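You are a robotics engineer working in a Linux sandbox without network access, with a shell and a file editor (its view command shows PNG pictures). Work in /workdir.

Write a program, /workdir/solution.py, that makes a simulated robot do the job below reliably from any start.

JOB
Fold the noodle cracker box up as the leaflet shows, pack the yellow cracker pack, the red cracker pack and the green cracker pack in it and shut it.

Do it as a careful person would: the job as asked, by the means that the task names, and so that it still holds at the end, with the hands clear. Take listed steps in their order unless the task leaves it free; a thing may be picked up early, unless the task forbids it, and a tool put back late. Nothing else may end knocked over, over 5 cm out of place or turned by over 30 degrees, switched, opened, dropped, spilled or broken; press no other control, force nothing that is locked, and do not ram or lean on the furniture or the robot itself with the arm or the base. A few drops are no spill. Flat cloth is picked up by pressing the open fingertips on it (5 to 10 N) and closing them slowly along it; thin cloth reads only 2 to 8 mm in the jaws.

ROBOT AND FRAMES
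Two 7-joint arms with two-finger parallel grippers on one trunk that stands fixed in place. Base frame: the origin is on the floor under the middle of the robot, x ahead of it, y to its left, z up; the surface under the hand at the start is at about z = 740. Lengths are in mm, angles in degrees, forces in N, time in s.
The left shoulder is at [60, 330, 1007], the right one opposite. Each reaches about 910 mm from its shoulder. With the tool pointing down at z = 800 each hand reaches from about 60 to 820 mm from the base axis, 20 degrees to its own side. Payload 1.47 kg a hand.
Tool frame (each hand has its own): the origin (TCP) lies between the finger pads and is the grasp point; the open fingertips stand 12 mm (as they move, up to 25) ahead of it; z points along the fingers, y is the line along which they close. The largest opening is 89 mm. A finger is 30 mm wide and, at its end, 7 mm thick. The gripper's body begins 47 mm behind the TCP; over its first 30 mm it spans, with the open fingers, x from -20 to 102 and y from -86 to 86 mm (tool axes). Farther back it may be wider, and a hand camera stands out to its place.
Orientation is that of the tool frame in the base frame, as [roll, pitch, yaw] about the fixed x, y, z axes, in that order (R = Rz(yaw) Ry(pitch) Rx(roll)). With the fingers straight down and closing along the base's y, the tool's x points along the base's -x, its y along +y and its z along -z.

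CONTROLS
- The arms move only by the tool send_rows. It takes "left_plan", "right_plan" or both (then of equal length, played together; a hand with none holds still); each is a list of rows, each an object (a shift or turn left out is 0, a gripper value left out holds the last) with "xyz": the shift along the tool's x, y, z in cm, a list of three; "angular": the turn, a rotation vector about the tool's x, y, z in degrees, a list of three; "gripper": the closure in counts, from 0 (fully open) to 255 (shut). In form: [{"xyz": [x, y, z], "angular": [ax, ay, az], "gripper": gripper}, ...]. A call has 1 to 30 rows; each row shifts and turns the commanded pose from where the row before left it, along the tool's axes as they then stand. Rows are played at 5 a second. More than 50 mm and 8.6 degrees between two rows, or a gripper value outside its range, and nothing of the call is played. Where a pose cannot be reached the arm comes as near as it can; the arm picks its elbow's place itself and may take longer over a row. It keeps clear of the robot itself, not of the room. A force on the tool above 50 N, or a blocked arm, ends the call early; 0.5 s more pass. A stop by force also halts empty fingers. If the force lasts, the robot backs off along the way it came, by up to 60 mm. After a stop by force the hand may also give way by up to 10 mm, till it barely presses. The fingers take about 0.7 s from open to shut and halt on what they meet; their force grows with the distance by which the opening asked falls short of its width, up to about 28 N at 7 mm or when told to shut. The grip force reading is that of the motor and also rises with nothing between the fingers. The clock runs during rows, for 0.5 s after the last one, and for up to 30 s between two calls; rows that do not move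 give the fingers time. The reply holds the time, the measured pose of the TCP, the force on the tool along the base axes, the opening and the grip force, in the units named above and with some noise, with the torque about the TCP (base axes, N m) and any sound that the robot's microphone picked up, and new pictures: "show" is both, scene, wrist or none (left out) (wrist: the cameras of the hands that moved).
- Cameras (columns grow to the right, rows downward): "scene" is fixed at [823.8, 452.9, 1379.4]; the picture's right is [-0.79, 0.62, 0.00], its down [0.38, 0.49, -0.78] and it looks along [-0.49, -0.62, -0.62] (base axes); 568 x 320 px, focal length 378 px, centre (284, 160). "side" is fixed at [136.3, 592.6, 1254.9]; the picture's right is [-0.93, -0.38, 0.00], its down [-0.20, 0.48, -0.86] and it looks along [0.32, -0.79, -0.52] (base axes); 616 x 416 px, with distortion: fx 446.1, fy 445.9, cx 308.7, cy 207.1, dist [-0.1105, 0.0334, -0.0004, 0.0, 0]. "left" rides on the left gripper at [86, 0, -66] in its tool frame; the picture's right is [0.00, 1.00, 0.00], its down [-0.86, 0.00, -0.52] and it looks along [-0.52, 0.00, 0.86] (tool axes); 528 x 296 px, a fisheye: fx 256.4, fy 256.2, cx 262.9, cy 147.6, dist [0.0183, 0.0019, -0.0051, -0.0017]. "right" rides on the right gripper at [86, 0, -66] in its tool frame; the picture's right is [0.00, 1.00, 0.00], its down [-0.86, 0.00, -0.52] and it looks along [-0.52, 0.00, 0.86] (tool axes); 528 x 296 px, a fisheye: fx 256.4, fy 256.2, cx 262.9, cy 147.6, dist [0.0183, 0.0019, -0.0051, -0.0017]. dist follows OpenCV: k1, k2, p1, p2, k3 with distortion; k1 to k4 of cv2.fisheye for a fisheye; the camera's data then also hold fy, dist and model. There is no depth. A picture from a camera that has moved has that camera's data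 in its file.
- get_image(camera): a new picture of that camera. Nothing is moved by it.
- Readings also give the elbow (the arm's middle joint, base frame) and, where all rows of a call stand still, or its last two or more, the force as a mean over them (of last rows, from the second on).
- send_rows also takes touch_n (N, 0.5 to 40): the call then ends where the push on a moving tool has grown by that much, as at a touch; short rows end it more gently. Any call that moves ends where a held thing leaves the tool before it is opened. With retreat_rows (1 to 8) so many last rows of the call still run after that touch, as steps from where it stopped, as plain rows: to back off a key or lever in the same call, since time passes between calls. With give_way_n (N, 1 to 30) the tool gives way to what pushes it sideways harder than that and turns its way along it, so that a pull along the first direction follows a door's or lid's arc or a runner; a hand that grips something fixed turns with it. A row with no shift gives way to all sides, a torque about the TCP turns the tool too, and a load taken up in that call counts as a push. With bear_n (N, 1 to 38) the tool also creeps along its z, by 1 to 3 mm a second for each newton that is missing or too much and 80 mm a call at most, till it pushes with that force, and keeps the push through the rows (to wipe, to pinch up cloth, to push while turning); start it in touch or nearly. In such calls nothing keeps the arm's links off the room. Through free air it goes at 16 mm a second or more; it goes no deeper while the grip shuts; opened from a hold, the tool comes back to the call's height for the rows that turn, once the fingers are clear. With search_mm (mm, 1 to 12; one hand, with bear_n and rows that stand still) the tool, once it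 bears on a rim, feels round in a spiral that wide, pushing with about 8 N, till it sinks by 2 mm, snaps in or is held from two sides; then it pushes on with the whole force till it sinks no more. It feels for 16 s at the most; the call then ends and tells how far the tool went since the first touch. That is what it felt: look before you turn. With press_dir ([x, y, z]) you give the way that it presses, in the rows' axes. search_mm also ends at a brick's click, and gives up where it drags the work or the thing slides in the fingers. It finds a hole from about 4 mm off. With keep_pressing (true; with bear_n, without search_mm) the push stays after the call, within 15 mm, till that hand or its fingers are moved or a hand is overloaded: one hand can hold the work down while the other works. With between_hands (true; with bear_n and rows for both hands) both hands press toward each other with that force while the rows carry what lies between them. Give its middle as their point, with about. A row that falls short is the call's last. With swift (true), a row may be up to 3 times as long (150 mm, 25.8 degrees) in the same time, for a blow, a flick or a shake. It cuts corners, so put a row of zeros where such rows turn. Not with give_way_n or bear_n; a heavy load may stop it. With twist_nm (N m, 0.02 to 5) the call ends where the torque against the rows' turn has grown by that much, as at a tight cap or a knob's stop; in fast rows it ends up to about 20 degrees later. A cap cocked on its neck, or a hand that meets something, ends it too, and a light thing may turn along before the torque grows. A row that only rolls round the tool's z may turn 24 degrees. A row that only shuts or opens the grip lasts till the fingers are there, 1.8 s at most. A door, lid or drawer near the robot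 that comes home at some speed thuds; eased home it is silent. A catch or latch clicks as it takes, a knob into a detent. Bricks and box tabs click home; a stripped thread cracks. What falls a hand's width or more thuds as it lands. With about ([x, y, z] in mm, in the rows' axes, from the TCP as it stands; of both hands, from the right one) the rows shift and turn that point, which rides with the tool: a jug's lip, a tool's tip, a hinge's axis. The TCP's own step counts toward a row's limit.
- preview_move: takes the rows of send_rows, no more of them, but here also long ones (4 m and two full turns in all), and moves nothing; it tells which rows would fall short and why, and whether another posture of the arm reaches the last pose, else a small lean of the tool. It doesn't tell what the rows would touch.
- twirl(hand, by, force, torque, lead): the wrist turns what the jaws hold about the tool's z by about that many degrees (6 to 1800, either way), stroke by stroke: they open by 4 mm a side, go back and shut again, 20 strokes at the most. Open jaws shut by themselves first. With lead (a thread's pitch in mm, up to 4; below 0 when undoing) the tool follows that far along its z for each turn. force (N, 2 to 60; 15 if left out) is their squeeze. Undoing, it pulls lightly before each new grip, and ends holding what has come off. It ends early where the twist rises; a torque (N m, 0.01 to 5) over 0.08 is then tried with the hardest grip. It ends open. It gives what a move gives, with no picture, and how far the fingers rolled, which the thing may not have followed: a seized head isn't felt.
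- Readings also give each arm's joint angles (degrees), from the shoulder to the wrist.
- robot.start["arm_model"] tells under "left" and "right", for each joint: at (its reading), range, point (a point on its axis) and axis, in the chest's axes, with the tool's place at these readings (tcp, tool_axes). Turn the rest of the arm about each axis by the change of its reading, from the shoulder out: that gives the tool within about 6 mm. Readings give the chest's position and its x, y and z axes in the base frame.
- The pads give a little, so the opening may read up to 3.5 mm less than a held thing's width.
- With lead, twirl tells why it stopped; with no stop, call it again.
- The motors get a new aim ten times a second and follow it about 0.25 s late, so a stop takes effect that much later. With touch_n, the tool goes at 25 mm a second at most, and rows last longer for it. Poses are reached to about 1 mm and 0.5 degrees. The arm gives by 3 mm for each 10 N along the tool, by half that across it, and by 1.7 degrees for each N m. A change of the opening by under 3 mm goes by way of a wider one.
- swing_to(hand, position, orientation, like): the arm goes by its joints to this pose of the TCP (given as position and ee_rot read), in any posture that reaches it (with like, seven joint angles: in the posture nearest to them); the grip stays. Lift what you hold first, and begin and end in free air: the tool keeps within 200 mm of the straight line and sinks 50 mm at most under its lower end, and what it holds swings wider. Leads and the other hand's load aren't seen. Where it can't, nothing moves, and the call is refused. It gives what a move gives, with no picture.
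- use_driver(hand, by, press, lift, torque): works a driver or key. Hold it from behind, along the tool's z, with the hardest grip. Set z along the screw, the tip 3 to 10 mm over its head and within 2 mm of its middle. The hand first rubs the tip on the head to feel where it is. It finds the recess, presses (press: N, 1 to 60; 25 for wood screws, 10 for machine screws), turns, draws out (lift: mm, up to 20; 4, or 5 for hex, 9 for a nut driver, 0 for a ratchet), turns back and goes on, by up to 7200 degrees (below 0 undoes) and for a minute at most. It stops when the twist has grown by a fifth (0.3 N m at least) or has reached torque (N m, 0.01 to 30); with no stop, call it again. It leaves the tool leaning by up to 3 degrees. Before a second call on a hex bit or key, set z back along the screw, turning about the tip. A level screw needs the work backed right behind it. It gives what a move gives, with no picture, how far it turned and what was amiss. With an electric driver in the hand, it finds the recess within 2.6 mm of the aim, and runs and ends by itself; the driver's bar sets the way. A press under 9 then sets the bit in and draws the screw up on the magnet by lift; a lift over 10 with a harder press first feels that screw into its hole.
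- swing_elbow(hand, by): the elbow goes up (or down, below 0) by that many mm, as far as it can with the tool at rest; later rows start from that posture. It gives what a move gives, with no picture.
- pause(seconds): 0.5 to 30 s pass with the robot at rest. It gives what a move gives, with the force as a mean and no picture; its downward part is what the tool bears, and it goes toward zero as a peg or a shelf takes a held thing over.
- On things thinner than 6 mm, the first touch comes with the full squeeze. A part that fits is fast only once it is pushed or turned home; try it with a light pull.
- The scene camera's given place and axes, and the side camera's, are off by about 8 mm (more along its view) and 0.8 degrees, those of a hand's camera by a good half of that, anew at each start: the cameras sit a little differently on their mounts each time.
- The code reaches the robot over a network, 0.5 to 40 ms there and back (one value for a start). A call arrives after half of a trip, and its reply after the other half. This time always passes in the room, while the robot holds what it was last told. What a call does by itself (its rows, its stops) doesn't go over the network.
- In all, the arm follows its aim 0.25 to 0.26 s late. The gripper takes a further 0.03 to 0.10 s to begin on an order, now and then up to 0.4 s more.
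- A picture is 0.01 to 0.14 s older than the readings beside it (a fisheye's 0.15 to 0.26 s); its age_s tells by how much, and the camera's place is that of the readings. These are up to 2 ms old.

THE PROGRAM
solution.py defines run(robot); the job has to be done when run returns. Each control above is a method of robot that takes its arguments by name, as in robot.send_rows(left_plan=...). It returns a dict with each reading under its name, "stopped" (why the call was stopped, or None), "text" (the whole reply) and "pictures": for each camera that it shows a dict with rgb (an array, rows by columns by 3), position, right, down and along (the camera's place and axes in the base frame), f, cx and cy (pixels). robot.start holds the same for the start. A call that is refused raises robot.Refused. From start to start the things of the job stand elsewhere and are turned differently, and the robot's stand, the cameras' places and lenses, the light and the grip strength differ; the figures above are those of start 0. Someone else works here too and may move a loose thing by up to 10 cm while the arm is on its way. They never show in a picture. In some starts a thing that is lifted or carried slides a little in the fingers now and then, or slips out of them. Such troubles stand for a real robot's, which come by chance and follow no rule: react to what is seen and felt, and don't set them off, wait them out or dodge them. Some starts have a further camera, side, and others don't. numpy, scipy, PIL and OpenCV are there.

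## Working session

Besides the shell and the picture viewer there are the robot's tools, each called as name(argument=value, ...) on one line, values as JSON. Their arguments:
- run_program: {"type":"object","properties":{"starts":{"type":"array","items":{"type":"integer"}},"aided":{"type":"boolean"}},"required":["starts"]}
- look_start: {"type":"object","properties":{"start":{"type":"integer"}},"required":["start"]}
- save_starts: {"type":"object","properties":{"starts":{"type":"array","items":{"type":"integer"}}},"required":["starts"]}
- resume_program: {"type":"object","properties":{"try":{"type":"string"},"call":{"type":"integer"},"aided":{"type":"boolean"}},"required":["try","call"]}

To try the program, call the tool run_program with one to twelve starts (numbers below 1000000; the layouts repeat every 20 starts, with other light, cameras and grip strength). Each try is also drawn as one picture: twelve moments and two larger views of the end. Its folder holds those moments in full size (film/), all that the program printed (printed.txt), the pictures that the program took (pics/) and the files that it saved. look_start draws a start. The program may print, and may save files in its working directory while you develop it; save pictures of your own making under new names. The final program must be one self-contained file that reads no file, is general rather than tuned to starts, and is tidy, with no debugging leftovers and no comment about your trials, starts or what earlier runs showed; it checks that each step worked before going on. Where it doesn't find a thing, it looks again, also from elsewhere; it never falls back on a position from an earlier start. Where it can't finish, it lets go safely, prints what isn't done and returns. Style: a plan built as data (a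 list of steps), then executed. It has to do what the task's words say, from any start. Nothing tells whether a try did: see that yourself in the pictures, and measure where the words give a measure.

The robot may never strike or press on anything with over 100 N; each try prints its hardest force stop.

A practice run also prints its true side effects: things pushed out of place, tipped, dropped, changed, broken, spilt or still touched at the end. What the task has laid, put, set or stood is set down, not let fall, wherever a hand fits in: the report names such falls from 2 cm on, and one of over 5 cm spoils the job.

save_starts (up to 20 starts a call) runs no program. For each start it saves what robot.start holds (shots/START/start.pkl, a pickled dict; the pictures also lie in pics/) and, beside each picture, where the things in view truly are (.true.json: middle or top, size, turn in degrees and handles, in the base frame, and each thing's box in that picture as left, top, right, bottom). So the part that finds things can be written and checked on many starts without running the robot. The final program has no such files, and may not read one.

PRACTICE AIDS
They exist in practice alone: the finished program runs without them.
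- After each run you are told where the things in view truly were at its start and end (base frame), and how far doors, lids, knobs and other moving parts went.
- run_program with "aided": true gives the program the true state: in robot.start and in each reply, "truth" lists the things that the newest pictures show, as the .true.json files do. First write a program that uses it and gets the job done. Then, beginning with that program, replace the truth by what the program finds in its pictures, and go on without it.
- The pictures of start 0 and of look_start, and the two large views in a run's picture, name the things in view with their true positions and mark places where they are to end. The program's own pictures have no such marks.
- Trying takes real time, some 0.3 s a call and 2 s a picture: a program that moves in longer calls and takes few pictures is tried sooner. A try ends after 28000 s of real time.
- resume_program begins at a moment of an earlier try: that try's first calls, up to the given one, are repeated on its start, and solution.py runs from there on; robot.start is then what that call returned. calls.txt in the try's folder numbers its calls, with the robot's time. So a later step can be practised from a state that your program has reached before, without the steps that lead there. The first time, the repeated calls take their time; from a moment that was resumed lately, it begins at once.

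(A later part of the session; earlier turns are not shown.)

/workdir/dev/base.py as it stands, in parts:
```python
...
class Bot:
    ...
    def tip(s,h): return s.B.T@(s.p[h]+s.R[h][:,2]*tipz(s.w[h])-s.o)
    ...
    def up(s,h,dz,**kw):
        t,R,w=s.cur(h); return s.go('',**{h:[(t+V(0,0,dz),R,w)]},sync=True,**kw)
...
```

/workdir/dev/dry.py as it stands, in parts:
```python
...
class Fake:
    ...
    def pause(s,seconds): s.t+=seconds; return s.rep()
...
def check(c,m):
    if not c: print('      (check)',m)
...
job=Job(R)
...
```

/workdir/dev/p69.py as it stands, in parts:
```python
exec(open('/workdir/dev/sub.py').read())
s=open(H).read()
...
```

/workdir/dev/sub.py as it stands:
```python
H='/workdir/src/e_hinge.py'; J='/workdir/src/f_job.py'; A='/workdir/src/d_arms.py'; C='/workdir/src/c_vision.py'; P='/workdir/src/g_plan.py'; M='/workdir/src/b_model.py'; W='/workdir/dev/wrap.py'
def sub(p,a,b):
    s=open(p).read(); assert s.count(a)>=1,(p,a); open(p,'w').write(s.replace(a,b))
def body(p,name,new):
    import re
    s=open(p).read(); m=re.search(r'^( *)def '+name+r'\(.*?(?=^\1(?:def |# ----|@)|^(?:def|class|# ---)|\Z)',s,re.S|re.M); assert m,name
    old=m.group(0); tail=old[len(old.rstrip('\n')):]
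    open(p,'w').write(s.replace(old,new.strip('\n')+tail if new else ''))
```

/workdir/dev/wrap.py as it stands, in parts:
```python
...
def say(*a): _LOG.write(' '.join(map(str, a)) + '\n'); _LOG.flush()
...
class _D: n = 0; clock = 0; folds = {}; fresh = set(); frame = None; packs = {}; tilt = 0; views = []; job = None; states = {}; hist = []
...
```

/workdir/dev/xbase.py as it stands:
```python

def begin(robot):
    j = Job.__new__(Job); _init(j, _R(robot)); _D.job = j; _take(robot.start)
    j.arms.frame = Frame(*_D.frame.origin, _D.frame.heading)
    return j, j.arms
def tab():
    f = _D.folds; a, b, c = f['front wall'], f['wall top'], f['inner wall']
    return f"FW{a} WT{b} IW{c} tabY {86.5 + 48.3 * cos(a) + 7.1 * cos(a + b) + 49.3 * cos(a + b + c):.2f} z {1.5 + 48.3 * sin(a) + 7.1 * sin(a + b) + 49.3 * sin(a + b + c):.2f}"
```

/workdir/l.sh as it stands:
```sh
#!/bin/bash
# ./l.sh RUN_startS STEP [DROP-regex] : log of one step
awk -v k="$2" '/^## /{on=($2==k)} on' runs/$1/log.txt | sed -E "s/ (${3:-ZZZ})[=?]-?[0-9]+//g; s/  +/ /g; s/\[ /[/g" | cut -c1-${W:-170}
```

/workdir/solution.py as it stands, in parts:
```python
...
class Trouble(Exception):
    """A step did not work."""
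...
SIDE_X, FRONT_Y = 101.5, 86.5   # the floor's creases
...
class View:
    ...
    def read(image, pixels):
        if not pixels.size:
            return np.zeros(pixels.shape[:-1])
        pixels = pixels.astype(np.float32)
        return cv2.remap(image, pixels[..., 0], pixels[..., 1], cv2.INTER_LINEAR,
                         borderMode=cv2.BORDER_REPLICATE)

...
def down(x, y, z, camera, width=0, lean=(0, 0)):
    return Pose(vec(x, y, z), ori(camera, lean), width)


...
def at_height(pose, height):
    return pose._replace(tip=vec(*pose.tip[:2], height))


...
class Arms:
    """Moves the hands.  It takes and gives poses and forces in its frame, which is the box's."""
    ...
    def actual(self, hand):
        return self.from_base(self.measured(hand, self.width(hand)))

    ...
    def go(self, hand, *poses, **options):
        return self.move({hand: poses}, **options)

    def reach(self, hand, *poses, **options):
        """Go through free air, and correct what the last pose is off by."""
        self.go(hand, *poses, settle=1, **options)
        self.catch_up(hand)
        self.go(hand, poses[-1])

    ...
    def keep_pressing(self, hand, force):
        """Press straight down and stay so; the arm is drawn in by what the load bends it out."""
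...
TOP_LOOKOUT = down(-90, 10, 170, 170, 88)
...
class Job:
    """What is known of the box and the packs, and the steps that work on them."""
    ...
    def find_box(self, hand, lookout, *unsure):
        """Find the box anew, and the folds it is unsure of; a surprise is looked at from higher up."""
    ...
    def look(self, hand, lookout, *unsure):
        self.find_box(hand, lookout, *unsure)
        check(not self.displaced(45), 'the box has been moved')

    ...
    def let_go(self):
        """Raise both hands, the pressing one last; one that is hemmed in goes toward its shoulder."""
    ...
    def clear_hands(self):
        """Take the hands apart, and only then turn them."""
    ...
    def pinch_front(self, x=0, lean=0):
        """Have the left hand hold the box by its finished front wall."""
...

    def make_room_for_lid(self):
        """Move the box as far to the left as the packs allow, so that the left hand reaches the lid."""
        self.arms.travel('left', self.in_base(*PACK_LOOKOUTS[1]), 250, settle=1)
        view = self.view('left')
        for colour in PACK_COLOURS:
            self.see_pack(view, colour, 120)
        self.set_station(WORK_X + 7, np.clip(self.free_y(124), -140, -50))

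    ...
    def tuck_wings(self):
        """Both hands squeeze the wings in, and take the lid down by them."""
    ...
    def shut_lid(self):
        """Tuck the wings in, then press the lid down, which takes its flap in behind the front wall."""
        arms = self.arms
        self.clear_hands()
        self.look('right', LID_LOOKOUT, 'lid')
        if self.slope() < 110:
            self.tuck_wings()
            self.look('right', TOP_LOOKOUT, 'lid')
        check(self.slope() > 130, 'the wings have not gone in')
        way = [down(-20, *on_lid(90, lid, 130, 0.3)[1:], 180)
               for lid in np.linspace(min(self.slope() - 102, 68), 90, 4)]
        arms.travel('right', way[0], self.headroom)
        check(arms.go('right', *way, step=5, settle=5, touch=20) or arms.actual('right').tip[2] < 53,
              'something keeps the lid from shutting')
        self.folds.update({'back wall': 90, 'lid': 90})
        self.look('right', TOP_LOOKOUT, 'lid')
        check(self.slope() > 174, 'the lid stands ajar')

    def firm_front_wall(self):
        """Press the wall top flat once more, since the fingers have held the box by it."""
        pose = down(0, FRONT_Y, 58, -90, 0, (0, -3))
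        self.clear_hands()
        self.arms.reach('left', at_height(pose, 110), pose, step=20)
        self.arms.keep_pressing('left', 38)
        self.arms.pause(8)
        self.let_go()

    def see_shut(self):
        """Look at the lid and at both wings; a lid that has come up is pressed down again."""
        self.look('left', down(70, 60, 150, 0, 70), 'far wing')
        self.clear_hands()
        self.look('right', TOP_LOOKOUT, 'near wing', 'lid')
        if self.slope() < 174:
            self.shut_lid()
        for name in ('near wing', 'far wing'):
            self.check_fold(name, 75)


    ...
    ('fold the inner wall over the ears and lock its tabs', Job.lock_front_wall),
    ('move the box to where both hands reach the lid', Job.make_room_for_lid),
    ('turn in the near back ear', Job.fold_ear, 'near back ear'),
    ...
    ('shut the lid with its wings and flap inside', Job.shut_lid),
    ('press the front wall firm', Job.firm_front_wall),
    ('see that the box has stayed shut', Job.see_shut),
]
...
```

View /workdir/pics/v.png

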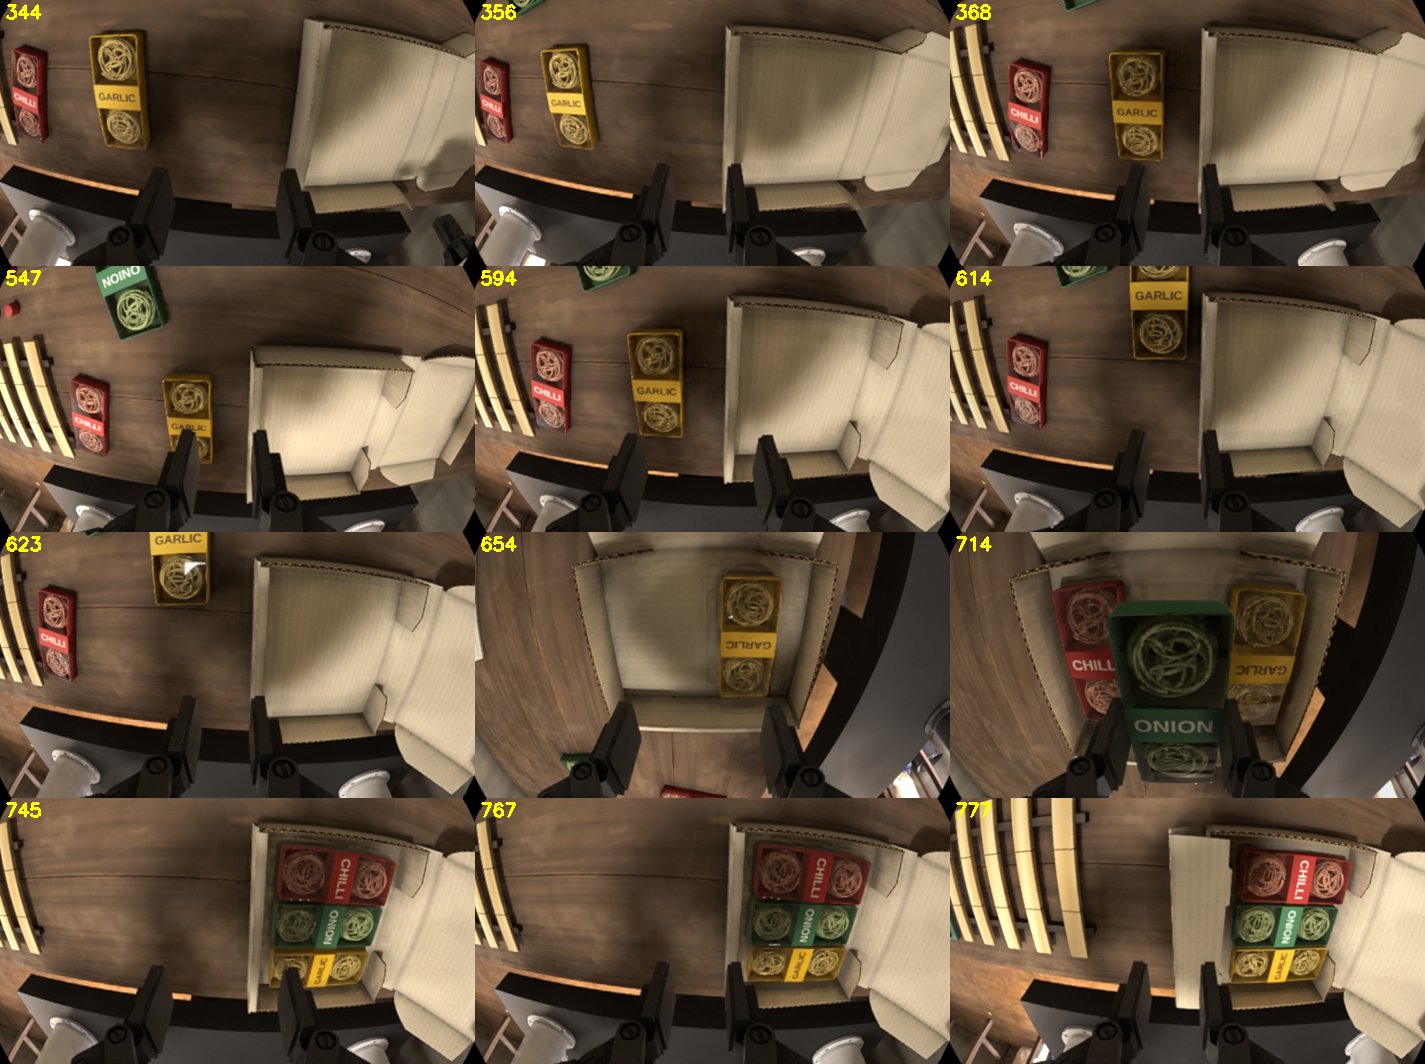

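```bash
cd /workdir && for r in runs/067_start*; do echo -n "$(basename $r): "; grep '^## ' $r/log.txt | awk '$2>=10' | sed -E 's/^## ([0-9]+) .* FW[=?](-?[0-9]+) WT[=?](-?[0-9]+) IW[=?](-?[0-9]+).*/\1:\3\/\4/' | cut -c1-10 | tr '\n' ' '; echo; done; W=190 ./l.sh 067_start$(ls -d runs/067_start* | head -1 | sed 's/.*start//') 22 'NS|FS|NFE|FFE|NBE|FBE|BW|L|NW|FWg|FL'
```

```text
067_start25: ## 10 move ## 11 turn ## 12 turn ## 13 crea ## 14 crea ## 15 crea ## 16 rais ## 17 pack ## 18 pack ## 19 make ## 20 pack ## 21 draw ## 22 move ## 23 shut ## 24 pres ## 25 see  ## end 108 
067_start27: ## 10 move ## 11 turn ## 12 turn ## 13 crea ## 14 crea ## 15 crea ## 16 rais ## 17 pack ## 18 pack ## 19 make ## 20 pack ## 21 draw ## 22 move ## 23 shut ## 24 pres ## 25 see  ## end 102 
067_start28: ## 10 move ## 11 turn ## 12 turn ## 13 crea ## 14 crea ## 15 crea ## 16 rais ## 17 pack ## 18 pack ## 19 make ## 20 pack ## 21 draw ## 22 move ## 23 shut ## 24 pres ## 25 see  ## end 110 
067_start30: ## 10 move ## 11 turn ## 12 turn ## 13 crea ## 14 crea ## 15 crea ## 16 rais ## 17 pack ## 18 pack ## 19 make ## 20 pack ## 21 draw ## 22 move ## 23 shut ## 24 pres ## 25 see  ## end 101 
067_start38: ## 10 move ## 11 turn ## 12 turn ## 13 crea ## 14 crea ## 15 crea ## 16 rais ## 17 pack ## 18 pack ## 19 make ## 20 pack ## 21 draw ## 22 move ## 23 shut ## 24 pres ## 25 see  ## end 102 
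067_start40: ## 10 move ## 11 turn ## 12 turn ## 13 crea ## 14 crea ## 15 crea ## 16 rais ## 17 pack ## 18 pack ## 19 make ## 20 pack ## 21 draw ## 22 move ## 23 shut ## 24 pres ## 25 see  ## end 105 
067_start43: ## 10 move ## 11 turn ## 12 turn ## 13 crea ## 14 crea ## 15 crea ## 16 rais ## 17 pack ## 18 pack ## 19 make ## 20 pack ## 21 draw ## 22 move ## 23 shut ## 24 pres ## 25 see  ## end 106 
067_start44: ## 10 move ## 11 turn ## 12 turn ## 13 crea ## 14 crea ## 15 crea ## 16 rais ## 17 pack ## 18 pack ## 19 make ## 20 pack ## 21 draw ## 22 move ## 23 shut ## 24 pres ## 25 see  ## end 103 
067_start46: ## 10 move ## 11 turn ## 12 turn ## 13 crea ## 14 crea ## 15 crea ## 16 rais ## 17 pack ## 18 pack ## 19 make ## 20 pack ## 21 draw ## 22 move ## 23 shut ## 24 pres ## 25 see  ## end 100 
067_start51: ## end 530 
067_start54: ## 10 move ## 11 turn ## 12 turn ## 13 crea ## 14 crea ## 15 crea ## 16 rais ## 17 pack ## 18 pack ## 19 make ## 20 pack ## 21 draw ## 22 move ## 23 shut ## 24 pres ## 25 see  ## end 107 
067_start57: ## 10 move ## 11 turn ## 12 turn ## 13 crea ## 14 crea ## 15 crea ## 16 rais ## 17 pack ## 18 pack ## 19 make ## 20 pack ## 21 draw ## 22 move ## 23 shut ## 24 pres ## 25 see  ## end 109 
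## 22 move the box to where both hands reach the wings call 691 t 931 frame [398. -64.7 740. ] 4.8 box[0.1 0.7]0 WT=77 LID?20 FWG?52
692 933 withdraw:1090 L[2.9 -4.5 241. ] F[0.5 0.4 1.3] w68 box[0.1 0.7]0 WT=77 LID=20 FWG=52
693 933 withdraw:1090 L[2.7 -4.6 240.6] F[0.2 0.1 -0.1] w68 box[0.1 0.7]0 WT=77 LID=20 FWG=52
694 936 clear_hands:1117 L[-2.1 131.6 239.5] F[0.1 0.4 0.4] w0 R[-19.7 -220.3 240.9] F[0.9 0.8 0.5] w0 box[0.1 0.7]0 WT=77 LID=20 FWG=52
695 938 clear_hands:1117 L[-1.7 132.1 239.6] F[-0.9 0.8 -0.1] w0 R[-19.6 -220.3 240.5] F[0.1 0.7 -0.4] w0 box[0.1 0.7]0 WT=77 LID=20 FWG=52
696 939 find_box:1029 L[29.7 107.7 135.3] F[-0. -0.1 -0.7] w30 box[0.1 0.7]0 WT=77 LID=20 FWG=52
 V74 l share 0.93 n221 0.2s err[-0.1 -0.1]-0.2 BW34 LID21(20)
698 941 pinch_front:1143 L[1.2 84.2 60.9] F[-0.8 0.3 -0.8] w30 box[0.1 0.1]0 WT=77 LID=20 FWG?52
699 942 pinch_front:1143 L[-0.4 84.1 62.3] F[0.7 0. 0.8] w30 box[0.1 0.1]0 WT=77 LID=20 FWG?52
700 943 lower:1108 L[0.3 84.3 27.5] F[-1. -0. 0.5] w30 box[0.1 0.1]0 WT=77 LID=20 FWG?52
701 945 pinch_front:1145 L[0.3 84.4 27.3] F[-0.1 0.2 0.1] w10 box[0.2 1.1]0 WT=77 LID=20 FWG?52
702 947 carry_box:1220 L[-1.8 84.3 28.1] F[0.2 0.3 -0.1] w10 box[-1.9 1.2]0 WT=77 LID?20 FWG?52
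703 949 withdraw:1087 L[-1.8 84.3 28.3] F[-0. 0.2 0. ] w28 box[-1.9 1.2]0 WT=75 LID?20 FWG?52
704 950 withdraw:1090 L[-1.5 84.4 241.2] F[0.4 -0.4 0.4] w28 box[-1.9 1.2]0 WT=75 LID=20 FWG=52
705 952 find_box:1029 L[30.5 109.9 136.7] F[0.7 0.4 0.9] w28 box[-1.9 1.2]0 WT=75 LID?20 FWG?52
 V75 l share 0.95 n218 0.3s err[-0.9 -1.4]-0.4 BW34 LID21
```

```bash
cd /workdir && cat dev/wrap.py | head -120; cat mkx.sh mk.sh; sed -n 278,300p runs/074_start231/calls.txt | tr '\n' ';'
```

```text
# ======================= development wrapper =======================
import pickle, sys, traceback, time
np.set_printoptions(suppress=True, precision=1, linewidth=250)
_LOG = open('log.txt', 'a')
def say(*a): _LOG.write(' '.join(map(str, a)) + '\n'); _LOG.flush()
_TN = {'right side':'near side','left side':'far side','right front ear':'near front ear','left front ear':'far front ear','front wall':'front wall','wall top':'wall top','inner wall':'inner wall','right back ear':'near back ear','left back ear':'far back ear','back wall':'back wall','lid':'lid','right lid wing':'near wing','left lid wing':'far wing','lid flap':'flap'}
_SH = dict(zip(_TN.values(), 'NS FS NFE FFE FW WT IW NBE FBE BW LID NW FWG FL'.split()))
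class _D: n = 0; clock = 0; folds = {}; fresh = set(); frame = None; packs = {}; tilt = 0; views = []; job = None; states = {}; hist = []
def _take(rep):
    _D.clock = rep.get('clock', _D.clock); _D.fresh = set()
    for t in rep.get('truth') or []:
        n = t['name'].replace('noodle cracker box ', '')
        if n in _TN and 'now' in t: _D.folds[_TN[n]] = t['now']; _D.fresh.add(_TN[n])
        if t['name'] == 'noodle cracker box': _D.frame = Frame(*t['centre'][:2], 740, t['yaw'] % 360 - 180); _D.tilt = t['tilt']
        if t['name'].endswith('cracker pack'): _D.packs[t['name'].split()[0]] = (Frame(*t['centre'][:2], t['centre'][2] - 10, t['yaw']), t['tilt'])
def _where():
    f = [s for s in traceback.extract_stack() if s.name not in ('move','go','reach','call','rise','grip','travel','pause','catch_up','_where','send','<lambda>','both','view','_view','_find_box','press')]
    return f"{f[-1].name[:11]}:{f[-1].lineno}"
def _truth(a):
    if not _D.frame: return ''
    return f" box{a.frame.from_base(_D.frame.origin)[:2]}{wrap(_D.frame.heading - a.frame.heading):.0f}" + (f"/{_D.tilt}" if _D.tilt else '') + ' ' + ' '.join(f"{_SH[k]}{'=' if k in _D.fresh else '?'}{_D.folds[k]:.0f}" for k in _SH if abs(_D.folds.get(k, 0)) > 0.6 and not (_D.job.locked and k in LOCKED_FRONT and k != 'wall top'))
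_call = Arms.call
def call(self, control, **kw):
    _call(self, control, **kw); _D.n += 1; r = self.reply; _take(r)
    hs = [h for h in HANDS if h + '_plan' in kw or kw.get('hand') == h] or HANDS
    line = f"{_D.n:3d} {_D.clock:4.0f} {_where():16s}" + ''.join(f" {h[0].upper()}{self.actual(h).tip} F{self.force(h)} w{self.width(h):.0f}" for h in hs) + _truth(self)
    for h in hs:
        q = np.array(r[h + '_joint angles']); m = np.minimum(q - [-175,-116,-175,-3,-175,-95,-175], [175,118,175,181,175,178,175] - q)
        if m.min() < 4: line += f' {h[0]}j{m.argmin() + 1}={q[m.argmin()]}'
        if control == 'swing_elbow' or (q[1] < -44 and abs(q[2]) < 90) or abs(q[5]) < 9: line += f' {h[0]}q{q[:6].round().astype(int)}'
    for k in r:
        if 'out of reach' in k and control != 'swing_elbow': line += ' REACH ' + k[:5] + str(r[k])[:90]
    if r.get('stopped'): line += ' STOP' + r['stopped'][10:70]
    if r.get('heard'): line += ' HEARD ' + r['heard']
    if r['right_elbow'][1] < -445 or r['left_elbow'][1] > 520: line += f" ELBOW {r['left_elbow'][1]:.0f} {r['right_elbow'][1]:.0f}"
    if 'leant' in r['text']: line += ' LEANT ' + re.search(r'.*leant.*', r['text']).group(0)
    if 'raise_back' in line and 'right' in hs: line += f" rq{np.round(r['right_joint angles'][:3]).astype(int)}"
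    if control == 'swing_elbow' and 'ELBOW' not in line: return
    say(line)
Arms.call = call
_view0 = Arms.view
class _R:
    def __init__(s, r): s.r = r; s.start = r.start; s.Refused = r.Refused
    def __getattr__(s, k): return getattr(s.r, k)
    def get_image(s, **kw):
        rep = s.r.get_image(**kw); _D.n += 1; _take(rep); return rep
def _view(self, hand, mount):
    v = _view0(self, hand, mount); j = _D.job
    p = dict(v.picture); p['rgb'] = cv2.imencode('.png', np.asarray(p['rgb']))[1]
    T = lambda f: f and (*f.origin, f.heading)
    _D.views.append(dict(n=_D.n, where=_where(), hand=hand, picture=p, blobs=v.blobs, mount=mount, frame=T(self.frame), folds=dict(j.folds), loose=sorted(j.loose), tframe=T(_D.frame), tfolds=dict(_D.folds), fresh=set(_D.fresh), tpacks={c: (T(f), t) for c, (f, t) in _D.packs.items()}, packs={c: T(f) for c, f in j.packs.items()}))
    return v
Arms.view = _view
_measure = measure_box
def measure_box(view, frame, folds, loose, unsure):
    t0 = time.time(); fit = _measure(view, frame, folds, loose, unsure); _D.views[-1]['unsure'] = unsure
    try: return _judge(view, frame, fit, loose, unsure, t0)
    except Exception: say('!! wrapper', traceback.format_exc()); return fit
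def _judge(view, frame, fit, loose, unsure, t0):
    line = f"  V{len(_D.views) - 1} {view.hand[0]} share {fit.share:.2f} n{fit.count} {time.time() - t0:.1f}s"
    bad = False
    if _D.frame:
        e = _D.frame.from_base(fit.frame.origin)[:2]; a = wrap(fit.frame.heading - _D.frame.heading); line += f" err{e}{a:.1f}"
        bad = np.abs(e).max() > (5 if view.calibrated else 14) or abs(a) > 2.5 or fit.share <= 0.5
    for name in loose:
        if name in unsure or name in ('back wall', 'lid') or (name.endswith(' side') and 'front wall' in unsure):
            t = _D.folds.get(name) if name in _D.fresh else None
            off = t is not None and abs(t - fit.folds[name]) > (12 if name == 'inner wall' else 7); bad |= off
            line += f" {_SH[name]}{'*' * (name in unsure)}{fit.folds[name]:.0f}" + (f"({t:.0f})" if t is not None else '') + '!' * bool(off)
    say(line + ' BAD' * bool(bad))
    if bad and CRUTCH:
        return Fit(Frame(*_D.frame.origin[:2], frame.origin[2], _D.frame.heading), {**fit.folds, **{k: _D.folds[k] for k in _D.fresh}}, 1, 100)
    return fit
_fit_box = fit_box
def fit_box(views, *a, **k):
    fit = _fit_box(views, *a, **k)
    if len(views) > 1 and _D.frame: say(f"  CAL {len(views)} share {fit.share:.2f} n{fit.count} err{_D.frame.from_base(fit.frame.origin)[:2]}{wrap(fit.frame.heading - _D.frame.heading):.1f}", a[3])
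    return fit
_fit_pack = fit_pack; _depth = [0]
_find_pack = find_pack
def _pack_line(tag, colour, f, extra=''):
    t = _D.packs.get(colour)
    say(f"  V{len(_D.views) - 1} {tag} {colour} " + ('none' if not f else f"at{_D.job.arms.frame.from_base(f.origin)}" + (f" err{t[0].from_base(f.origin)}{wrap(f.heading - t[0].heading, 180):.1f} tilt{t[1]}" if t else '')) + extra)
def find_pack(view, colour, middle, reach):
    _depth[0] += 1; f = _find_pack(view, colour, middle, reach); _depth[0] -= 1
    if not f or reach > 200: _pack_line('find', colour, f)
    return f
def fit_pack(view, colour, frame):
    f, s = _fit_pack(view, colour, frame)
    if not _depth[0]: _pack_line('fit', colour, f, f' share {s:.2f}')
    return f, s
def _state(j):
    T = lambda f: f and (*f.origin, f.heading)
    return dict(mounts=j.mounts, folds=dict(j.folds), loose=set(j.loose), station=T(j.station), holding=j.holding and tuple(j.holding) if isinstance(j.holding, tuple) else j.holding, locked=j.locked, headroom=j.headroom, packs={c: T(f) for c, f in j.packs.items()}, frame=T(j.arms.frame), aim={h: tuple(p) for h, p in j.arms.aim.items()}, pos=j.arms.reply['left_position'], q=j.arms.reply['right_joint angles'], n=_D.n, tfolds=dict(_D.folds))
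def _restore(j, s):
    F = lambda t: t and Frame(*t)
    j.mounts, j.folds, j.loose, j.station, j.locked, j.headroom = s['mounts'], s['folds'], s['loose'], F(s['station']), s['locked'], s['headroom']
    j.holding = Hold(*s['holding']) if isinstance(s['holding'], tuple) else s['holding']
    j.packs = {c: F(t) for c, t in s['packs'].items()}; j.arms.frame = F(s['frame']); j.arms.aim = {h: Pose(*p) for h, p in s['aim'].items()}; _D.n = s['n']; _D.folds.update(s['tfolds'])
def _save(): pickle.dump(dict(views=_D.views, states=_D.states), open('log.pkl', 'wb'))
_init = Job.__init__
def _job_init(self, robot):
    _init(self, _R(robot)); _D.job = self; _take(robot.start)
    if robot.start['clock'] > 1:
        import glob
        best = min(((np.abs(np.subtract(s['pos'], robot.start['left_position'])).sum() + np.abs(np.subtract(s['q'], robot.start['right_joint angles'])).sum(), k, i, s)
                    for i, f in enumerate(sorted(glob.glob(f'/workdir/runs/{RESUME}*/log.pkl'))) for k, s in pickle.load(open(f, 'rb'))['states'].items() if abs(s['clock'] - robot.start['clock']) < 8), key=lambda t: t[:3])
        _restore(self, best[3]); _take(robot.start); say('resumed at step', best[1], 'mismatch', best[0])
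        PLAN[:] = [s for s in PLAN if _ALL.index(s) >= best[1]]
Job.__init__ = _job_init
_ALL = list(PLAN); PLAN[:] = PLAN[:LAST + 1]
_attempt = attempt
def attempt(job, goal, *rest):
    k = [s[0] for s in _ALL].index(goal); _D.states[k] = dict(_state(job), clock=_D.clock); _save()
    say(f"## {k} {goal} call {_D.n} t {_D.clock:.0f} frame {job.arms.frame.origin} {job.arms.frame.heading:.1f}" + _truth(job.arms))
    return _attempt(job, goal, *rest)
_print = print
def print(*a): say('!!', *a)
_run = run
#!/bin/bash
# ./mkx.sh dev/xN.py : experiment = src + wrapper + file
cd /workdir; ./mk.sh dev 0 99 4 >/dev/null; cat dev/xbase.py "$1" >> solution.py; python3 -m py_compile solution.py
#!/bin/bash
# ./mk.sh            final build;   ./mk.sh dev CRUTCH LAST ATTEMPTS [RESUME]
cd /workdir; python3 - "$@" <<'P'
import sys,glob
s='\n'.join(open(f).read().rstrip('\n')+'\n' for f in sorted(glob.glob('src/*.py')))
a=sys.argv[1:]
if a: s+=f"\nCRUTCH, LAST, ATTEMPTS, RESUME = {a[1]}, {a[2]}, {a[3]}, '{a[4] if len(a)>4 else ''}'\n"+open('dev/wrap.py').read()
open('solution.py','w').write(s); compile(s,'solution.py','exec'); print(len(s.splitlines()),'lines')
P
278 379.5 s send_rows;279 382.0 s send_rows;280 384.1 s send_rows;281 386.1 s send_rows;282 387.0 s swing_elbow;283 388.9 s send_rows;284 389.6 s send_rows;285 390.7 s send_rows;286 392.8 s send_rows;287 393.9 s send_rows;288 395.0 s send_rows;289 396.1 s send_rows;290 397.2 s send_rows;291 398.4 s send_rows;292 399.5 s send_rows;293 400.4 s send_rows;294 401.3 s send_rows;295 403.8 s pause;296 406.9 s send_rows;297 409.1 s send_rows;298 410.2 s send_rows;299 410.9 s send_rows;300 411.6 s send_rows;
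```

```bash
cd /workdir && for r in runs/067_start*; do echo -n "$(basename $r): "; grep '^## ' $r/log.txt | awk '$2>=10' | sed -E 's/^## ([0-9a-z]+) .*WT[=?](-?[0-9]+).*/\1:\2/' | cut -c1-7 | tr '\n' ' '; echo; done; echo; for r in runs/067_start*; do echo -n "$(basename $r): "; grep -E 'press_tabs' $r/log.txt | tail -9 | sed -E 's/.*WT[=?](-?[0-9]+) IW[=?]([0-9]+)(.*HEARD (.*))?.*/\1\/\2\4/' | tr '\n' ' '; echo; done; cat dev/xbase.py
```

```text
067_start25: 10:84 11:82 12:82 13:81 14:79 15:79 16:79 17:77 18:77 19:77 20:77 21:77 22:77 23:75 24:75 25:90 end:90 
067_start27: 10:81 11:79 12:79 13:79 14:77 15:77 16:77 17:74 18:74 19:74 20:74 21:74 22:74 23:72 24:72 25:90 end:90 
067_start28: 10:83 11:81 12:80 13:80 14:79 15:79 16:78 17:76 18:76 19:76 20:76 21:76 22:76 23:75 24:75 25:89 end:89 
067_start30: 10:81 11:79 12:79 13:79 14:77 15:77 16:77 17:75 18:75 19:75 20:75 21:75 22:75 23:73 24:73 25:90 end:90 
067_start38: 10:83 11:81 12:81 13:80 14:79 15:79 16:79 17:77 18:77 19:77 20:77 21:77 22:76 23:75 24:75 25:89 end:89 
067_start40: 10:82 11:80 12:80 13:79 14:78 15:78 16:77 17:75 18:75 19:75 20:75 21:75 22:75 23:73 24:73 25:90 end:90 
067_start43: 10:81 11:79 12:79 13:78 14:77 15:76 16:76 17:74 18:74 19:74 20:74 21:74 22:74 23:73 24:73 25:90 end:90 
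067_start44: 10:81 11:79 12:79 13:79 14:77 15:77 16:77 17:74 18:74 19:74 20:74 21:74 22:74 23:72 24:72 25:90 end:90 
067_start46: 10:82 11:80 12:79 13:79 14:78 15:77 16:77 17:75 18:75 19:75 20:75 21:75 22:75 23:73 24:73 25:90 end:90 
067_start51: end:1 
067_start54: 10:82 11:79 12:79 13:79 14:77 15:77 16:77 17:75 18:75 19:75 20:75 21:75 22:75 23:73 24:73 25:90 end:90 
067_start57: 10:82 11:80 12:80 13:80 14:78 15:78 16:78 17:76 18:76 19:76 20:76 21:76 22:75 23:74 24:74 25:89 end:89 

067_start25: 60/120 62/118 73/107 80/100click, click 80/100 83/98 85/96 85/95 85/95 
067_start27: 58/121 60/119 70/110 80/100click, click 80/100 81/99 82/98 83/98 83/98 
067_start28: 60/119 61/119 69/111 80/100click, click 80/100 83/97 84/97 84/96 84/96 
067_start30: 58/121 59/120 67/113 80/100click, click 80/100 81/100 84/97 84/96 84/96 
067_start38: 59/120 61/118 80/101 80/100click, click 83/97 84/97 84/97 84/96 83/96 
067_start40: 60/120 61/119 77/104 80/100click, click 80/100 81/99 83/98 84/97 84/97 
067_start43: 59/120 60/119 72/108 80/100click, click 81/100 82/99 82/99 83/98 81/98 
067_start44: 60/120 61/119 66/114 80/100click, click 80/100 80/100 82/98 83/98 82/98 
067_start46: 61/119 68/112 80/100 80/100click, click 81/100 82/98 82/98 83/97 83/97 
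067_start51: 
067_start54: 60/119 61/119 68/112 80/100click, click 80/100 81/100 82/98 84/97 83/97 
067_start57: 60/119 61/118 72/108 80/100click, click 80/100 83/97 83/97 84/97 83/97 

def begin(robot):
    j = Job.__new__(Job); _init(j, _R(robot)); _D.job = j; _take(robot.start)
    j.arms.frame = Frame(*_D.frame.origin, _D.frame.heading)
    return j, j.arms
def tab():
    f = _D.folds; a, b, c = f['front wall'], f['wall top'], f['inner wall']
    return f"FW{a} WT{b} IW{c} tabY {86.5 + 48.3 * cos(a) + 7.1 * cos(a + b) + 49.3 * cos(a + b + c):.2f} z {1.5 + 48.3 * sin(a) + 7.1 * sin(a + b) + 49.3 * sin(a + b + c):.2f}"
```

```bash
cd /workdir; grep '^## \(10\|24\) ' runs/067_start54/log.txt | cut -c1-120; W=150 ./l.sh 067_start54 24 'NS|FS|NFE|FFE|NBE|FBE|BW|L|NW|FWG|FL'; for r in runs/067_start*; do W=150 ./l.sh $(basename $r) 24 | grep firm_front | tail -1 | cut -c1-75; done
cat > dev/x20.py <<'EOF'
def run(robot):
    j = Job(robot); a = j.arms
    def pinches(n, tag):
        out = []
        for _ in range(n):
            j.pinch_front(); j.let_go(); j.find_box('left', down(30, 110, 135, 0, 30))
            out.append(f"{_D.folds['wall top']:.1f}")
            if _D.folds['front wall'] < 80: break
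        say('@@', tag, ' '.join(out), tab())
    say('@@ start', tab())
    j.firm_front_wall(); j.find_box('left', down(30, 110, 135, 0, 30)); say('@@ firm', tab())
    pinches(6, 'after firm')
    j.firm_front_wall(); j.find_box('left', down(30, 110, 135, 0, 30)); say('@@ firm', tab())
    pinches(12, 'after 2nd firm')
EOF
./mk.sh dev 0 99 4 067_start54 >/dev/null; cat dev/xbase.py dev/x20.py >> solution.py; python3 -m py_compile solution.py
```

```text
## 10 move the box to where both hands reach the lid call 316 t 420 frame [ 398.3 -146.8  740. ] 6.8 box[-0.2  0.8]0 WT=
## 24 press the front wall firm call 764 t 1018 frame [371.6  82.9 740. ] 5.1 box[-0.5  1.2]-0 WT=73 NBE=90 FBE?90 BW=90
## 24 press the front wall firm call 764 t 1018 frame [371.6 82.9 740. ] 5.1 box[-0.5 1.2]-0 WT=73 LID=89
765 1021 withdraw:1090 R[-91.9 10.1 239.2] F[-0.3 1.1 0.7] w88 box[-0.5 1.2]-0 WT=73 LID=89
766 1021 withdraw:1090 L[101.2 132.6 238. ] F[-0.6 -0.9 0.1] w0 box[-0.5 1.2]-0 WT=73 LID=89
767 1022 withdraw:1090 L[100.7 132.1 238.2] F[0.1 0. -0. ] w0 box[-0.5 1.2]-0 WT=73 LID=89
768 1026 clear_hands:1117 L[-2.3 130.3 239.2] F[0.4 0.1 -0.3] w0 R[-18.8 -218.2 239.8] F[0.4 -0.3 0.2] w0 box[-0.5 1.2]-0 WT=73 LID=89
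769 1028 clear_hands:1117 L[-1.4 130.8 238.7] F[0.6 -0.1 0.4] w0 R[-18. -218.2 239.6] F[0.7 -0.1 0.2] w0 box[-0.5 1.2]-0 WT=73 LID=89
771 1031 clear_hands:1117 L[-1.1 129.6 237.8] F[-0.2 0.1 -0.3] w0 R[-18.7 -217.6 239.7] F[-0.8 0.8 0. ] w0 box[-0.5 1.2]-0 WT=73 LID=89
772 1033 clear_hands:1117 L[-2.9 130.9 239.1] F[-0.8 0.1 -0.1] w0 R[-19.4 -217.4 239.9] F[0.3 -0. 0.3] w0 box[-0.5 1.2]-0 WT=73 LID=89
773 1034 clear_hands:1117 L[-2.8 130.6 238.9] F[1. -0.5 0.5] w0 R[-19.2 -217.9 239.7] F[-0.2 -0.3 -0.4] w0 box[-0.5 1.2]-0 WT=73 LID=89
774 1035 clear_hands:1118 L[-2.8 130.7 238.9] F[-0. -0.4 0.1] w0 R[-19.2 -217.9 239.8] F[-0.2 0.2 0.1] w0 box[-0.5 1.2]-0 WT=73 LID=89
775 1037 firm_front_:1652 L[0.6 98. 142. ] F[0.1 -1. -0.3] w0 box[-0.5 1.2]-0 WT=73 LID=89
776 1039 firm_front_:1652 L[1.6 86.5 58. ] F[0. 0.1 0. ] w0 box[-0.5 1.2]-0 WT=73 LID=89
777 1040 firm_front_:1652 L[0. 87. 58.1] F[0.5 0.3 0.1] w0 box[-0.5 1.2]-0 WT=73 LID=89
778 1042 keep_pressi:793 L[1. 85.1 50.1] F[-7.3 2.9 38. ] w0 box[-0.5 1.2]-0 WT=91 LID=90
779 1050 firm_front_:1654 L[1.5 84.8 50. ] F[-7.1 3.2 38.9] w0 R[-19.7 -218.2 240. ] F[0. 0. -0.] w0 box[0.5 0.1]-0 WT=92 LID=90
780 1051 withdraw:1089 L[-2.3 89.2 63.1] F[0.4 -0.5 -0.5] w0 box[0.5 1.1]-0 WT=90 LID=90
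781 1052 withdraw:1089 L[-2.5 89.2 63.1] F[-0.1 -0. 0.3] w0 box[0.5 1.1]-0 WT=90 LID=90
782 1054 withdraw:1090 L[-3.9 88.3 241.7] F[-0.5 -0.3 0.7] w0 box[0.5 1.1]-0 WT=90 LID=90
756 1060 firm_front_:1654 L[1.8 84.9 50.1] F[-8.1 3.2 38.9] w0 R[-21.2 -217
693 1004 firm_front_:1654 L[0.8 85.4 50.1] F[-6.3 4.6 38. ] w0 R[-21. -221.
809 1086 firm_front_:1654 L[1.4 83.8 50.4] F[-8.1 2.5 38.8] w0 R[-24.5 -220
705 994 firm_front_:1654 L[0.9 83.8 50.2] F[-6.9 2.1 38.5] w0 R[-19.9 -220.
693 1005 firm_front_:1654 L[2.1 84.7 50.2] F[-7.5 2.2 37.5] w0 R[-19.8 -219
716 1032 firm_front_:1654 L[1.3 84.9 50.1] F[-7.3 3.8 39. ] w0 R[-20.5 -219
743 1041 firm_front_:1654 L[1.6 85.5 50.2] F[-6.3 2.3 38. ] w0 R[-21.7 -220
722 1010 firm_front_:1654 L[2. 84.6 50. ] F[-6.9 3.5 39.2] w0 R[-19.4 -220.
695 978 firm_front_:1654 L[0.8 84.5 50. ] F[-6.5 3.4 38.7] w0 R[-20.1 -219.
779 1050 firm_front_:1654 L[1.5 84.8 50. ] F[-7.1 3.2 38.9] w0 R[-19.7 -218
784 1071 firm_front_:1654 L[2.6 84.4 50.4] F[-6.7 2.1 38.6] w0 R[-23.1 -218
```

resume_program(try="067_start54", call=316, aided=true)

```text
start 54: the program ran to its end; ended at 700 s after 242 calls; force stops 0; side effects: none; picture: runs/075_start54/film.png
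truly, at the start (base frame, mm): noodle cracker box middle [487.0, -130.0, 741.0], turned 171.0 degrees; yellow cracker pack middle [330.0, 119.0, 750.0], turned -5.0 degrees; noodle cracker box inside top [486.0, -132.0, 743.0], turned 171.0 degrees; red cracker pack middle [374.0, 245.0, 750.0], turned 128.0 degrees; green cracker pack middle [598.0, 181.0, 750.0], turned -95.0 degrees; bamboo slat middle [405.0, 342.0, 756.0], turned 0.0 degrees; bamboo slat middle [405.0, 396.0, 756.0], turned 0.0 degrees; dowel cap middle [550.0, 380.0, 749.0], turned 90.0 degrees; bamboo slat middle [405.0, 450.0, 756.0], turned 0.0 degrees; noodle cracker box right side middle [362.0, -112.0, 741.0], turned to 0.0 degrees (shut 90.0, open 0.0); dowel cap middle [550.0, 435.0, 749.0], turned 90.0 degrees; noodle cracker box back wall middle [470.0, -240.0, 741.0], turned to -0.0 degrees (shut 90.0, open 0.0); dowel cap middle [605.0, 380.0, 749.0], turned 90.0 degrees; noodle cracker box right back ear middle [346.0, -221.0, 741.0], turned to 0.0 degrees (shut 90.0, open 0.0); bamboo slat middle [405.0, 504.0, 756.0], turned 0.0 degrees; dowel cap middle [605.0, 435.0, 749.0], turned 90.0 degrees
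truly, at the end (base frame, mm): noodle cracker box middle [398.0, -140.0, 741.0], turned -173.0 degrees; yellow cracker pack middle [382.0, 121.0, 750.0], turned -6.0 degrees; noodle cracker box inside top [398.0, -142.0, 743.0], turned -173.0 degrees; red cracker pack middle [374.0, 245.0, 750.0], turned 128.0 degrees; green cracker pack middle [598.0, 181.0, 750.0], turned -95.0 degrees; noodle cracker box wall top middle [387.0, -57.0, 791.0], turned to 73.2 degrees (shut 90.0, open 0.0); noodle cracker box inner wall middle [388.0, -61.0, 768.0], turned to 105.6 degrees (shut 90.0, open 0.0); noodle cracker box front wall middle [387.0, -54.0, 766.0], turned to 89.7 degrees (shut 90.0, open 0.0); noodle cracker box left front ear middle [459.0, -48.0, 765.0], turned to 89.6 degrees (shut 90.0, open 0.0); noodle cracker box right front ear middle [316.0, -67.0, 765.0], turned to 89.6 degrees (shut 90.0, open 0.0); noodle cracker box lid middle [425.0, -355.0, 741.0], turned to -0.0 degrees (shut 90.0, open 0.0); noodle cracker box left side middle [498.0, -128.0, 766.0], turned to 90.6 degrees (shut 90.0, open 0.0); noodle cracker box right lid wing middle [311.0, -372.0, 742.0], turned to 0.0 degrees (shut 90.0, open 0.0); noodle cracker box lid flap middle [438.0, -455.0, 742.0], turned to 0.0 degrees (shut 90.0, open 0.0); noodle cracker box back wall middle [412.0, -250.0, 741.0], turned to -0.0 degrees (shut 90.0, open 0.0); noodle cracker box right back ear middle [294.0, -259.0, 766.0], turned to -36.9 degrees (shut 90.0, open 0.0)
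truly, parts that move: noodle cracker box right side turns from 90 (shut) to 0 (open) degrees: 0 at the start, -0.1 to 157.9 on the way, 90.8 at the end; noodle cracker box back wall turns from 90 (shut) to 0 (open) degrees: -0 at the start, -1.1 to 1 on the way, -0 at the end; noodle cracker box right back ear turns from 90 (shut) to 0 (open) degrees: 0 at the start, -69.1 to 0.2 on the way, -36.9 at the end; noodle cracker box front wall turns from 90 (shut) to 0 (open) degrees: -0 at the start, -0.1 to 90.7 on the way, 89.7 at the end; noodle cracker box right front ear turns from 90 (shut) to 0 (open) degrees: -0 at the start, -69.2 to 164.7 on the way, 89.6 at the end; noodle cracker box left side turns from 90 (shut) to 0 (open) degrees: 0 at the start, 0 to 154.1 on the way, 90.6 at the end; noodle cracker box wall top turns from 90 (shut) to 0 (open) degrees: -0 at the start, -0.4 to 91.3 on the way, 73.2 at the end; noodle cracker box lid turns from 90 (shut) to 0 (open) degrees: 0 at the start, -0.4 to 0.2 on the way, -0 at the end
```

```bash
cd /workdir && grep -E '^@@|resumed|^!!' runs/075_start54/log.txt; sed -n 2,26p runs/075_start54/log.txt | sed -E 's/ (NBE|FBE)[=?]-?[0-9]+//g; s/  +/ /g' | cut -c1-150
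```

```text
resumed at step 10 mismatch 0.29999999999993143
@@ start FW89.5 WT81.6 IW97.5 tabY 78.70 z 1.61
@@ firm FW89.4 WT89.3 IW89.8 tabY 78.62 z 0.68
@@ after firm 87.4 85.6 83.8 82.3 80.9 79.5 FW89.5 WT79.5 IW99.5 tabY 78.66 z 1.87
@@ firm FW89.4 WT89.7 IW89.4 tabY 78.62 z 0.63
@@ after 2nd firm 88.1 86.2 84.4 82.6 81.0 79.5 78.0 76.6 75.3 74.3 73.6 73.2 FW89.7 WT73.2 IW105.6 tabY 78.68 z 2.60
@@ start FW89.5 WT81.6 IW97.5 tabY 78.70 z 1.61
317 423 clear_hands:1171 L[ 0.4 128.5 149.3] F[ 0.4 -0. 0.3] w0 R[ -20.6 -222.3 147.6] F[ 0.7 -0.6 0.1] w0 box[-0.2 0.8]0 WT=82
318 425 clear_hands:1171 L[ 0.4 128.5 149.2] F[-0.3 0. -0.2] w0 R[ -20.2 -221.6 147.4] F[-0.5 0.9 -0.7] w0 box[-0.2 0.8]0 WT=82
319 427 clear_hands:1171 L[ 0.4 128.5 149.2] F[0.8 1.1 0.1] w0 R[ -21. -222.2 148.5] F[ 0.3 0.2 -0.6] w0 box[-0.2 0.8]0 WT=82
320 429 firm_front_:1710 L[ 1.7 101. 123.5] F[-0.6 -0.5 0. ] w0 box[-0.2 0.8]0 WT=82
321 431 firm_front_:1710 L[-0.2 86.9 59.6] F[-0.2 0.3 0.7] w0 box[-0.2 0.8]0 WT=82
322 432 firm_front_:1710 L[ 0.8 87.6 57.7] F[-1. -0.4 0.2] w0 box[-0.2 0.8]0 WT=82
323 434 keep_pressi:812 L[ 1. 84.4 50.2] F[-4.5 8. 37.4] w0 box[-0.2 0.8]0 WT=91
324 443 firm_front_:1712 L[ 1.3 83.9 50.2] F[-4.4 7.1 37.1] w0 R[ -21.5 -222.1 148.6] F[ 0.1 0. -0. ] w0 box[ 0.7 -0.3]0 WT=91
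325 444 withdraw:1142 L[-3.3 92.1 58.3] F[ 0.9 -0. -0.2] w0 box[ 0.7 -0.3]0 WT=89
326 444 withdraw:1142 L[-3. 91.9 58.9] F[-0.1 0.1 0. ] w0 box[ 0.7 -0.3]0 WT=89
327 445 withdraw:1143 L[-1.5 90.7 99.2] F[-0.1 -0.1 -1.3] w0 box[ 0.7 -0.3]0 WT=89
328 447 find_box:1060 L[ 19.1 104.6 123.1] F[-0.7 -0.7 -0.6] w20 box[ 0.7 -0.3]0 WT=89
329 449 find_box:1060 L[ 29.6 110.3 135. ] F[-0.4 -0.5 0.3] w30 box[ 0.7 -0.3]0 WT=89
 V0 l share 0.88 n186 0.2s err[-0.7 1.8]-0.1
@@ firm FW89.4 WT89.3 IW89.8 tabY 78.62 z 0.68
331 450 clear_hands:1171 L[ 0.3 129.8 149.2] F[ 0.4 -0.2 0.6] w0 R[ -19.8 -220.2 150. ] F[0.7 0. 0.8] w0 box[ 0.7 -1.8]0 WT=89
332 451 find_box:1060 L[ 31.4 110. 135.7] F[-0.2 0.9 -0.4] w30 box[ 0.7 -1.8]0 WT=89
 V1 l share 0.90 n189 0.2s err[-1.4 1.2]-0.1
334 452 pinch_front:1197 L[ 0. 83.1 61.2] F[-1.4 0.3 -0.5] w30 box[ 1.4 -1.2]0 WT=89
335 453 pinch_front:1197 L[-0.8 81.6 62. ] F[0. 1. 0.3] w30 box[ 1.4 -1.2]0 WT=89
336 455 lower:1162 L[-0.5 83.2 21.5] F[-0.7 0.2 0.3] w30 box[ 1.4 -1.2]0 WT=89
337 457 pinch_front:1199 L[-0.5 83.2 21.2] F[-0.1 0.1 -0. ] w10 box[ 1.6 -0.2]0 WT=89
338 458 withdraw:1140 L[-0.5 83.2 21.4] F[-0.1 -0. -0. ] w28 box[ 0.6 -0.1]0 WT=87
339 459 withdraw:1143 L[-3.6 80.6 98.1] F[-0.6 -0. 0.3] w28 box[ 0.6 -0.1]0 WT=87
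```

```bash
cd /workdir && python3 - <<'EOF'
exec(open('/workdir/dev/sub.py').read())
sub(J, """            self.tuck_wings()
            self.look('right', TOP_LOOKOUT, 'lid')
""", """            self.tuck_wings()
            self.look('right', TOP_LOOKOUT, 'lid')
        else:
            arms.go('left', down(90, 200, self.headroom, 0))
""")
old = open(J).read()
i = old.index("    def firm_front_wall(self):"); k = old.index("    def see_shut(self):")
s = old[:i] + old[k:]
new = '''    def firm_front_wall(self):
        """Press the wall top flat, which drives the tabs fully home; each pinch of the wall eases them up."""
        arms, pose = self.arms, down(0, FRONT_Y, 58, -90, 0, (0, -3))
        self.clear_hands()
        arms.reach('left', at_height(pose, 110), pose, step=20)
        arms.keep_pressing('left', 38)
        arms.pause(8)
        check(abs(arms.actual('left').tip[2] - 50) < 3, 'the finger does not bear on a flat wall top')
        self.let_go()

'''
s = s.replace("    def make_room_for_lid(self):", new + "    def make_room_for_lid(self):")
open(J, 'w').write(s)
sub(P, """    ('move the box to where both hands reach the lid',""", """    ('press the front wall firm', Job.firm_front_wall),
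    ('move the box to where both hands reach the lid',""")
sub(P, """    ('press the front wall firm', Job.firm_front_wall),
    ('see that""", """    ('press the front wall firm again', Job.firm_front_wall),
    ('see that""")
EOF
cat > dev/inject.py <<'EOF'

# ---- injected interruptions (first attempts only)
class _I: rng = None; armed = False
_move0 = Arms.move
def _move(self, *a, **k):
    if _I.armed and _I.rng.random() < RATE and not any(s.name == 'withdraw' for s in traceback.extract_stack()):
        _I.armed = False; raise Trouble('INJECTED at ' + ' < '.join(f'{s.name}:{s.lineno}' for s in traceback.extract_stack()[::-1] if s.name not in ('_move', 'go', 'reach', 'travel', 'rise', 'grip'))[:70])
    return _move0(self, *a, **k)
Arms.move = _move
_attempt1 = attempt
def attempt(job, goal, *rest):
    if _I.rng is None: _I.rng = np.random.default_rng(int(abs(sum(job.arms.robot.start['left_position'])) * 10) + SEED)
    _I.armed = [s[0] for s in _ALL].index(goal) >= FIRST
    try: return _attempt1(job, goal, *rest)
    finally: _I.armed = False
EOF
./mk.sh dev 0 99 4; python3 dev/dry.py 106 | grep -v '(check)' | tail -3; echo "RATE, SEED, FIRST = 1/70, 0, 3" >> solution.py; cat dev/inject.py >> solution.py; python3 -m py_compile solution.py; sed -n '/^_run = run/,$p' dev/wrap.py; awk 'length>110' src/*.py
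```

```text
1918 lines
   43s crease the near wing {'right': (153, 361)}
   close crease the flap 136
106 time 922 calls 626 pics 85
_run = run
def run(robot):
    try: _run(robot)
    except Exception: say('!! CRASH', traceback.format_exc())
    try:
        j = _D.job; _D.states[LAST + 1] = dict(_state(j), clock=_D.clock); _save()
        say('## end', f'{_D.clock:.0f}', _truth(j.arms), {c: (j.arms.frame.from_base(f.origin), t) for c, (f, t) in _D.packs.items()}, 'mounts', j.mounts)
    except Exception: say('!! CRASH', traceback.format_exc())
```

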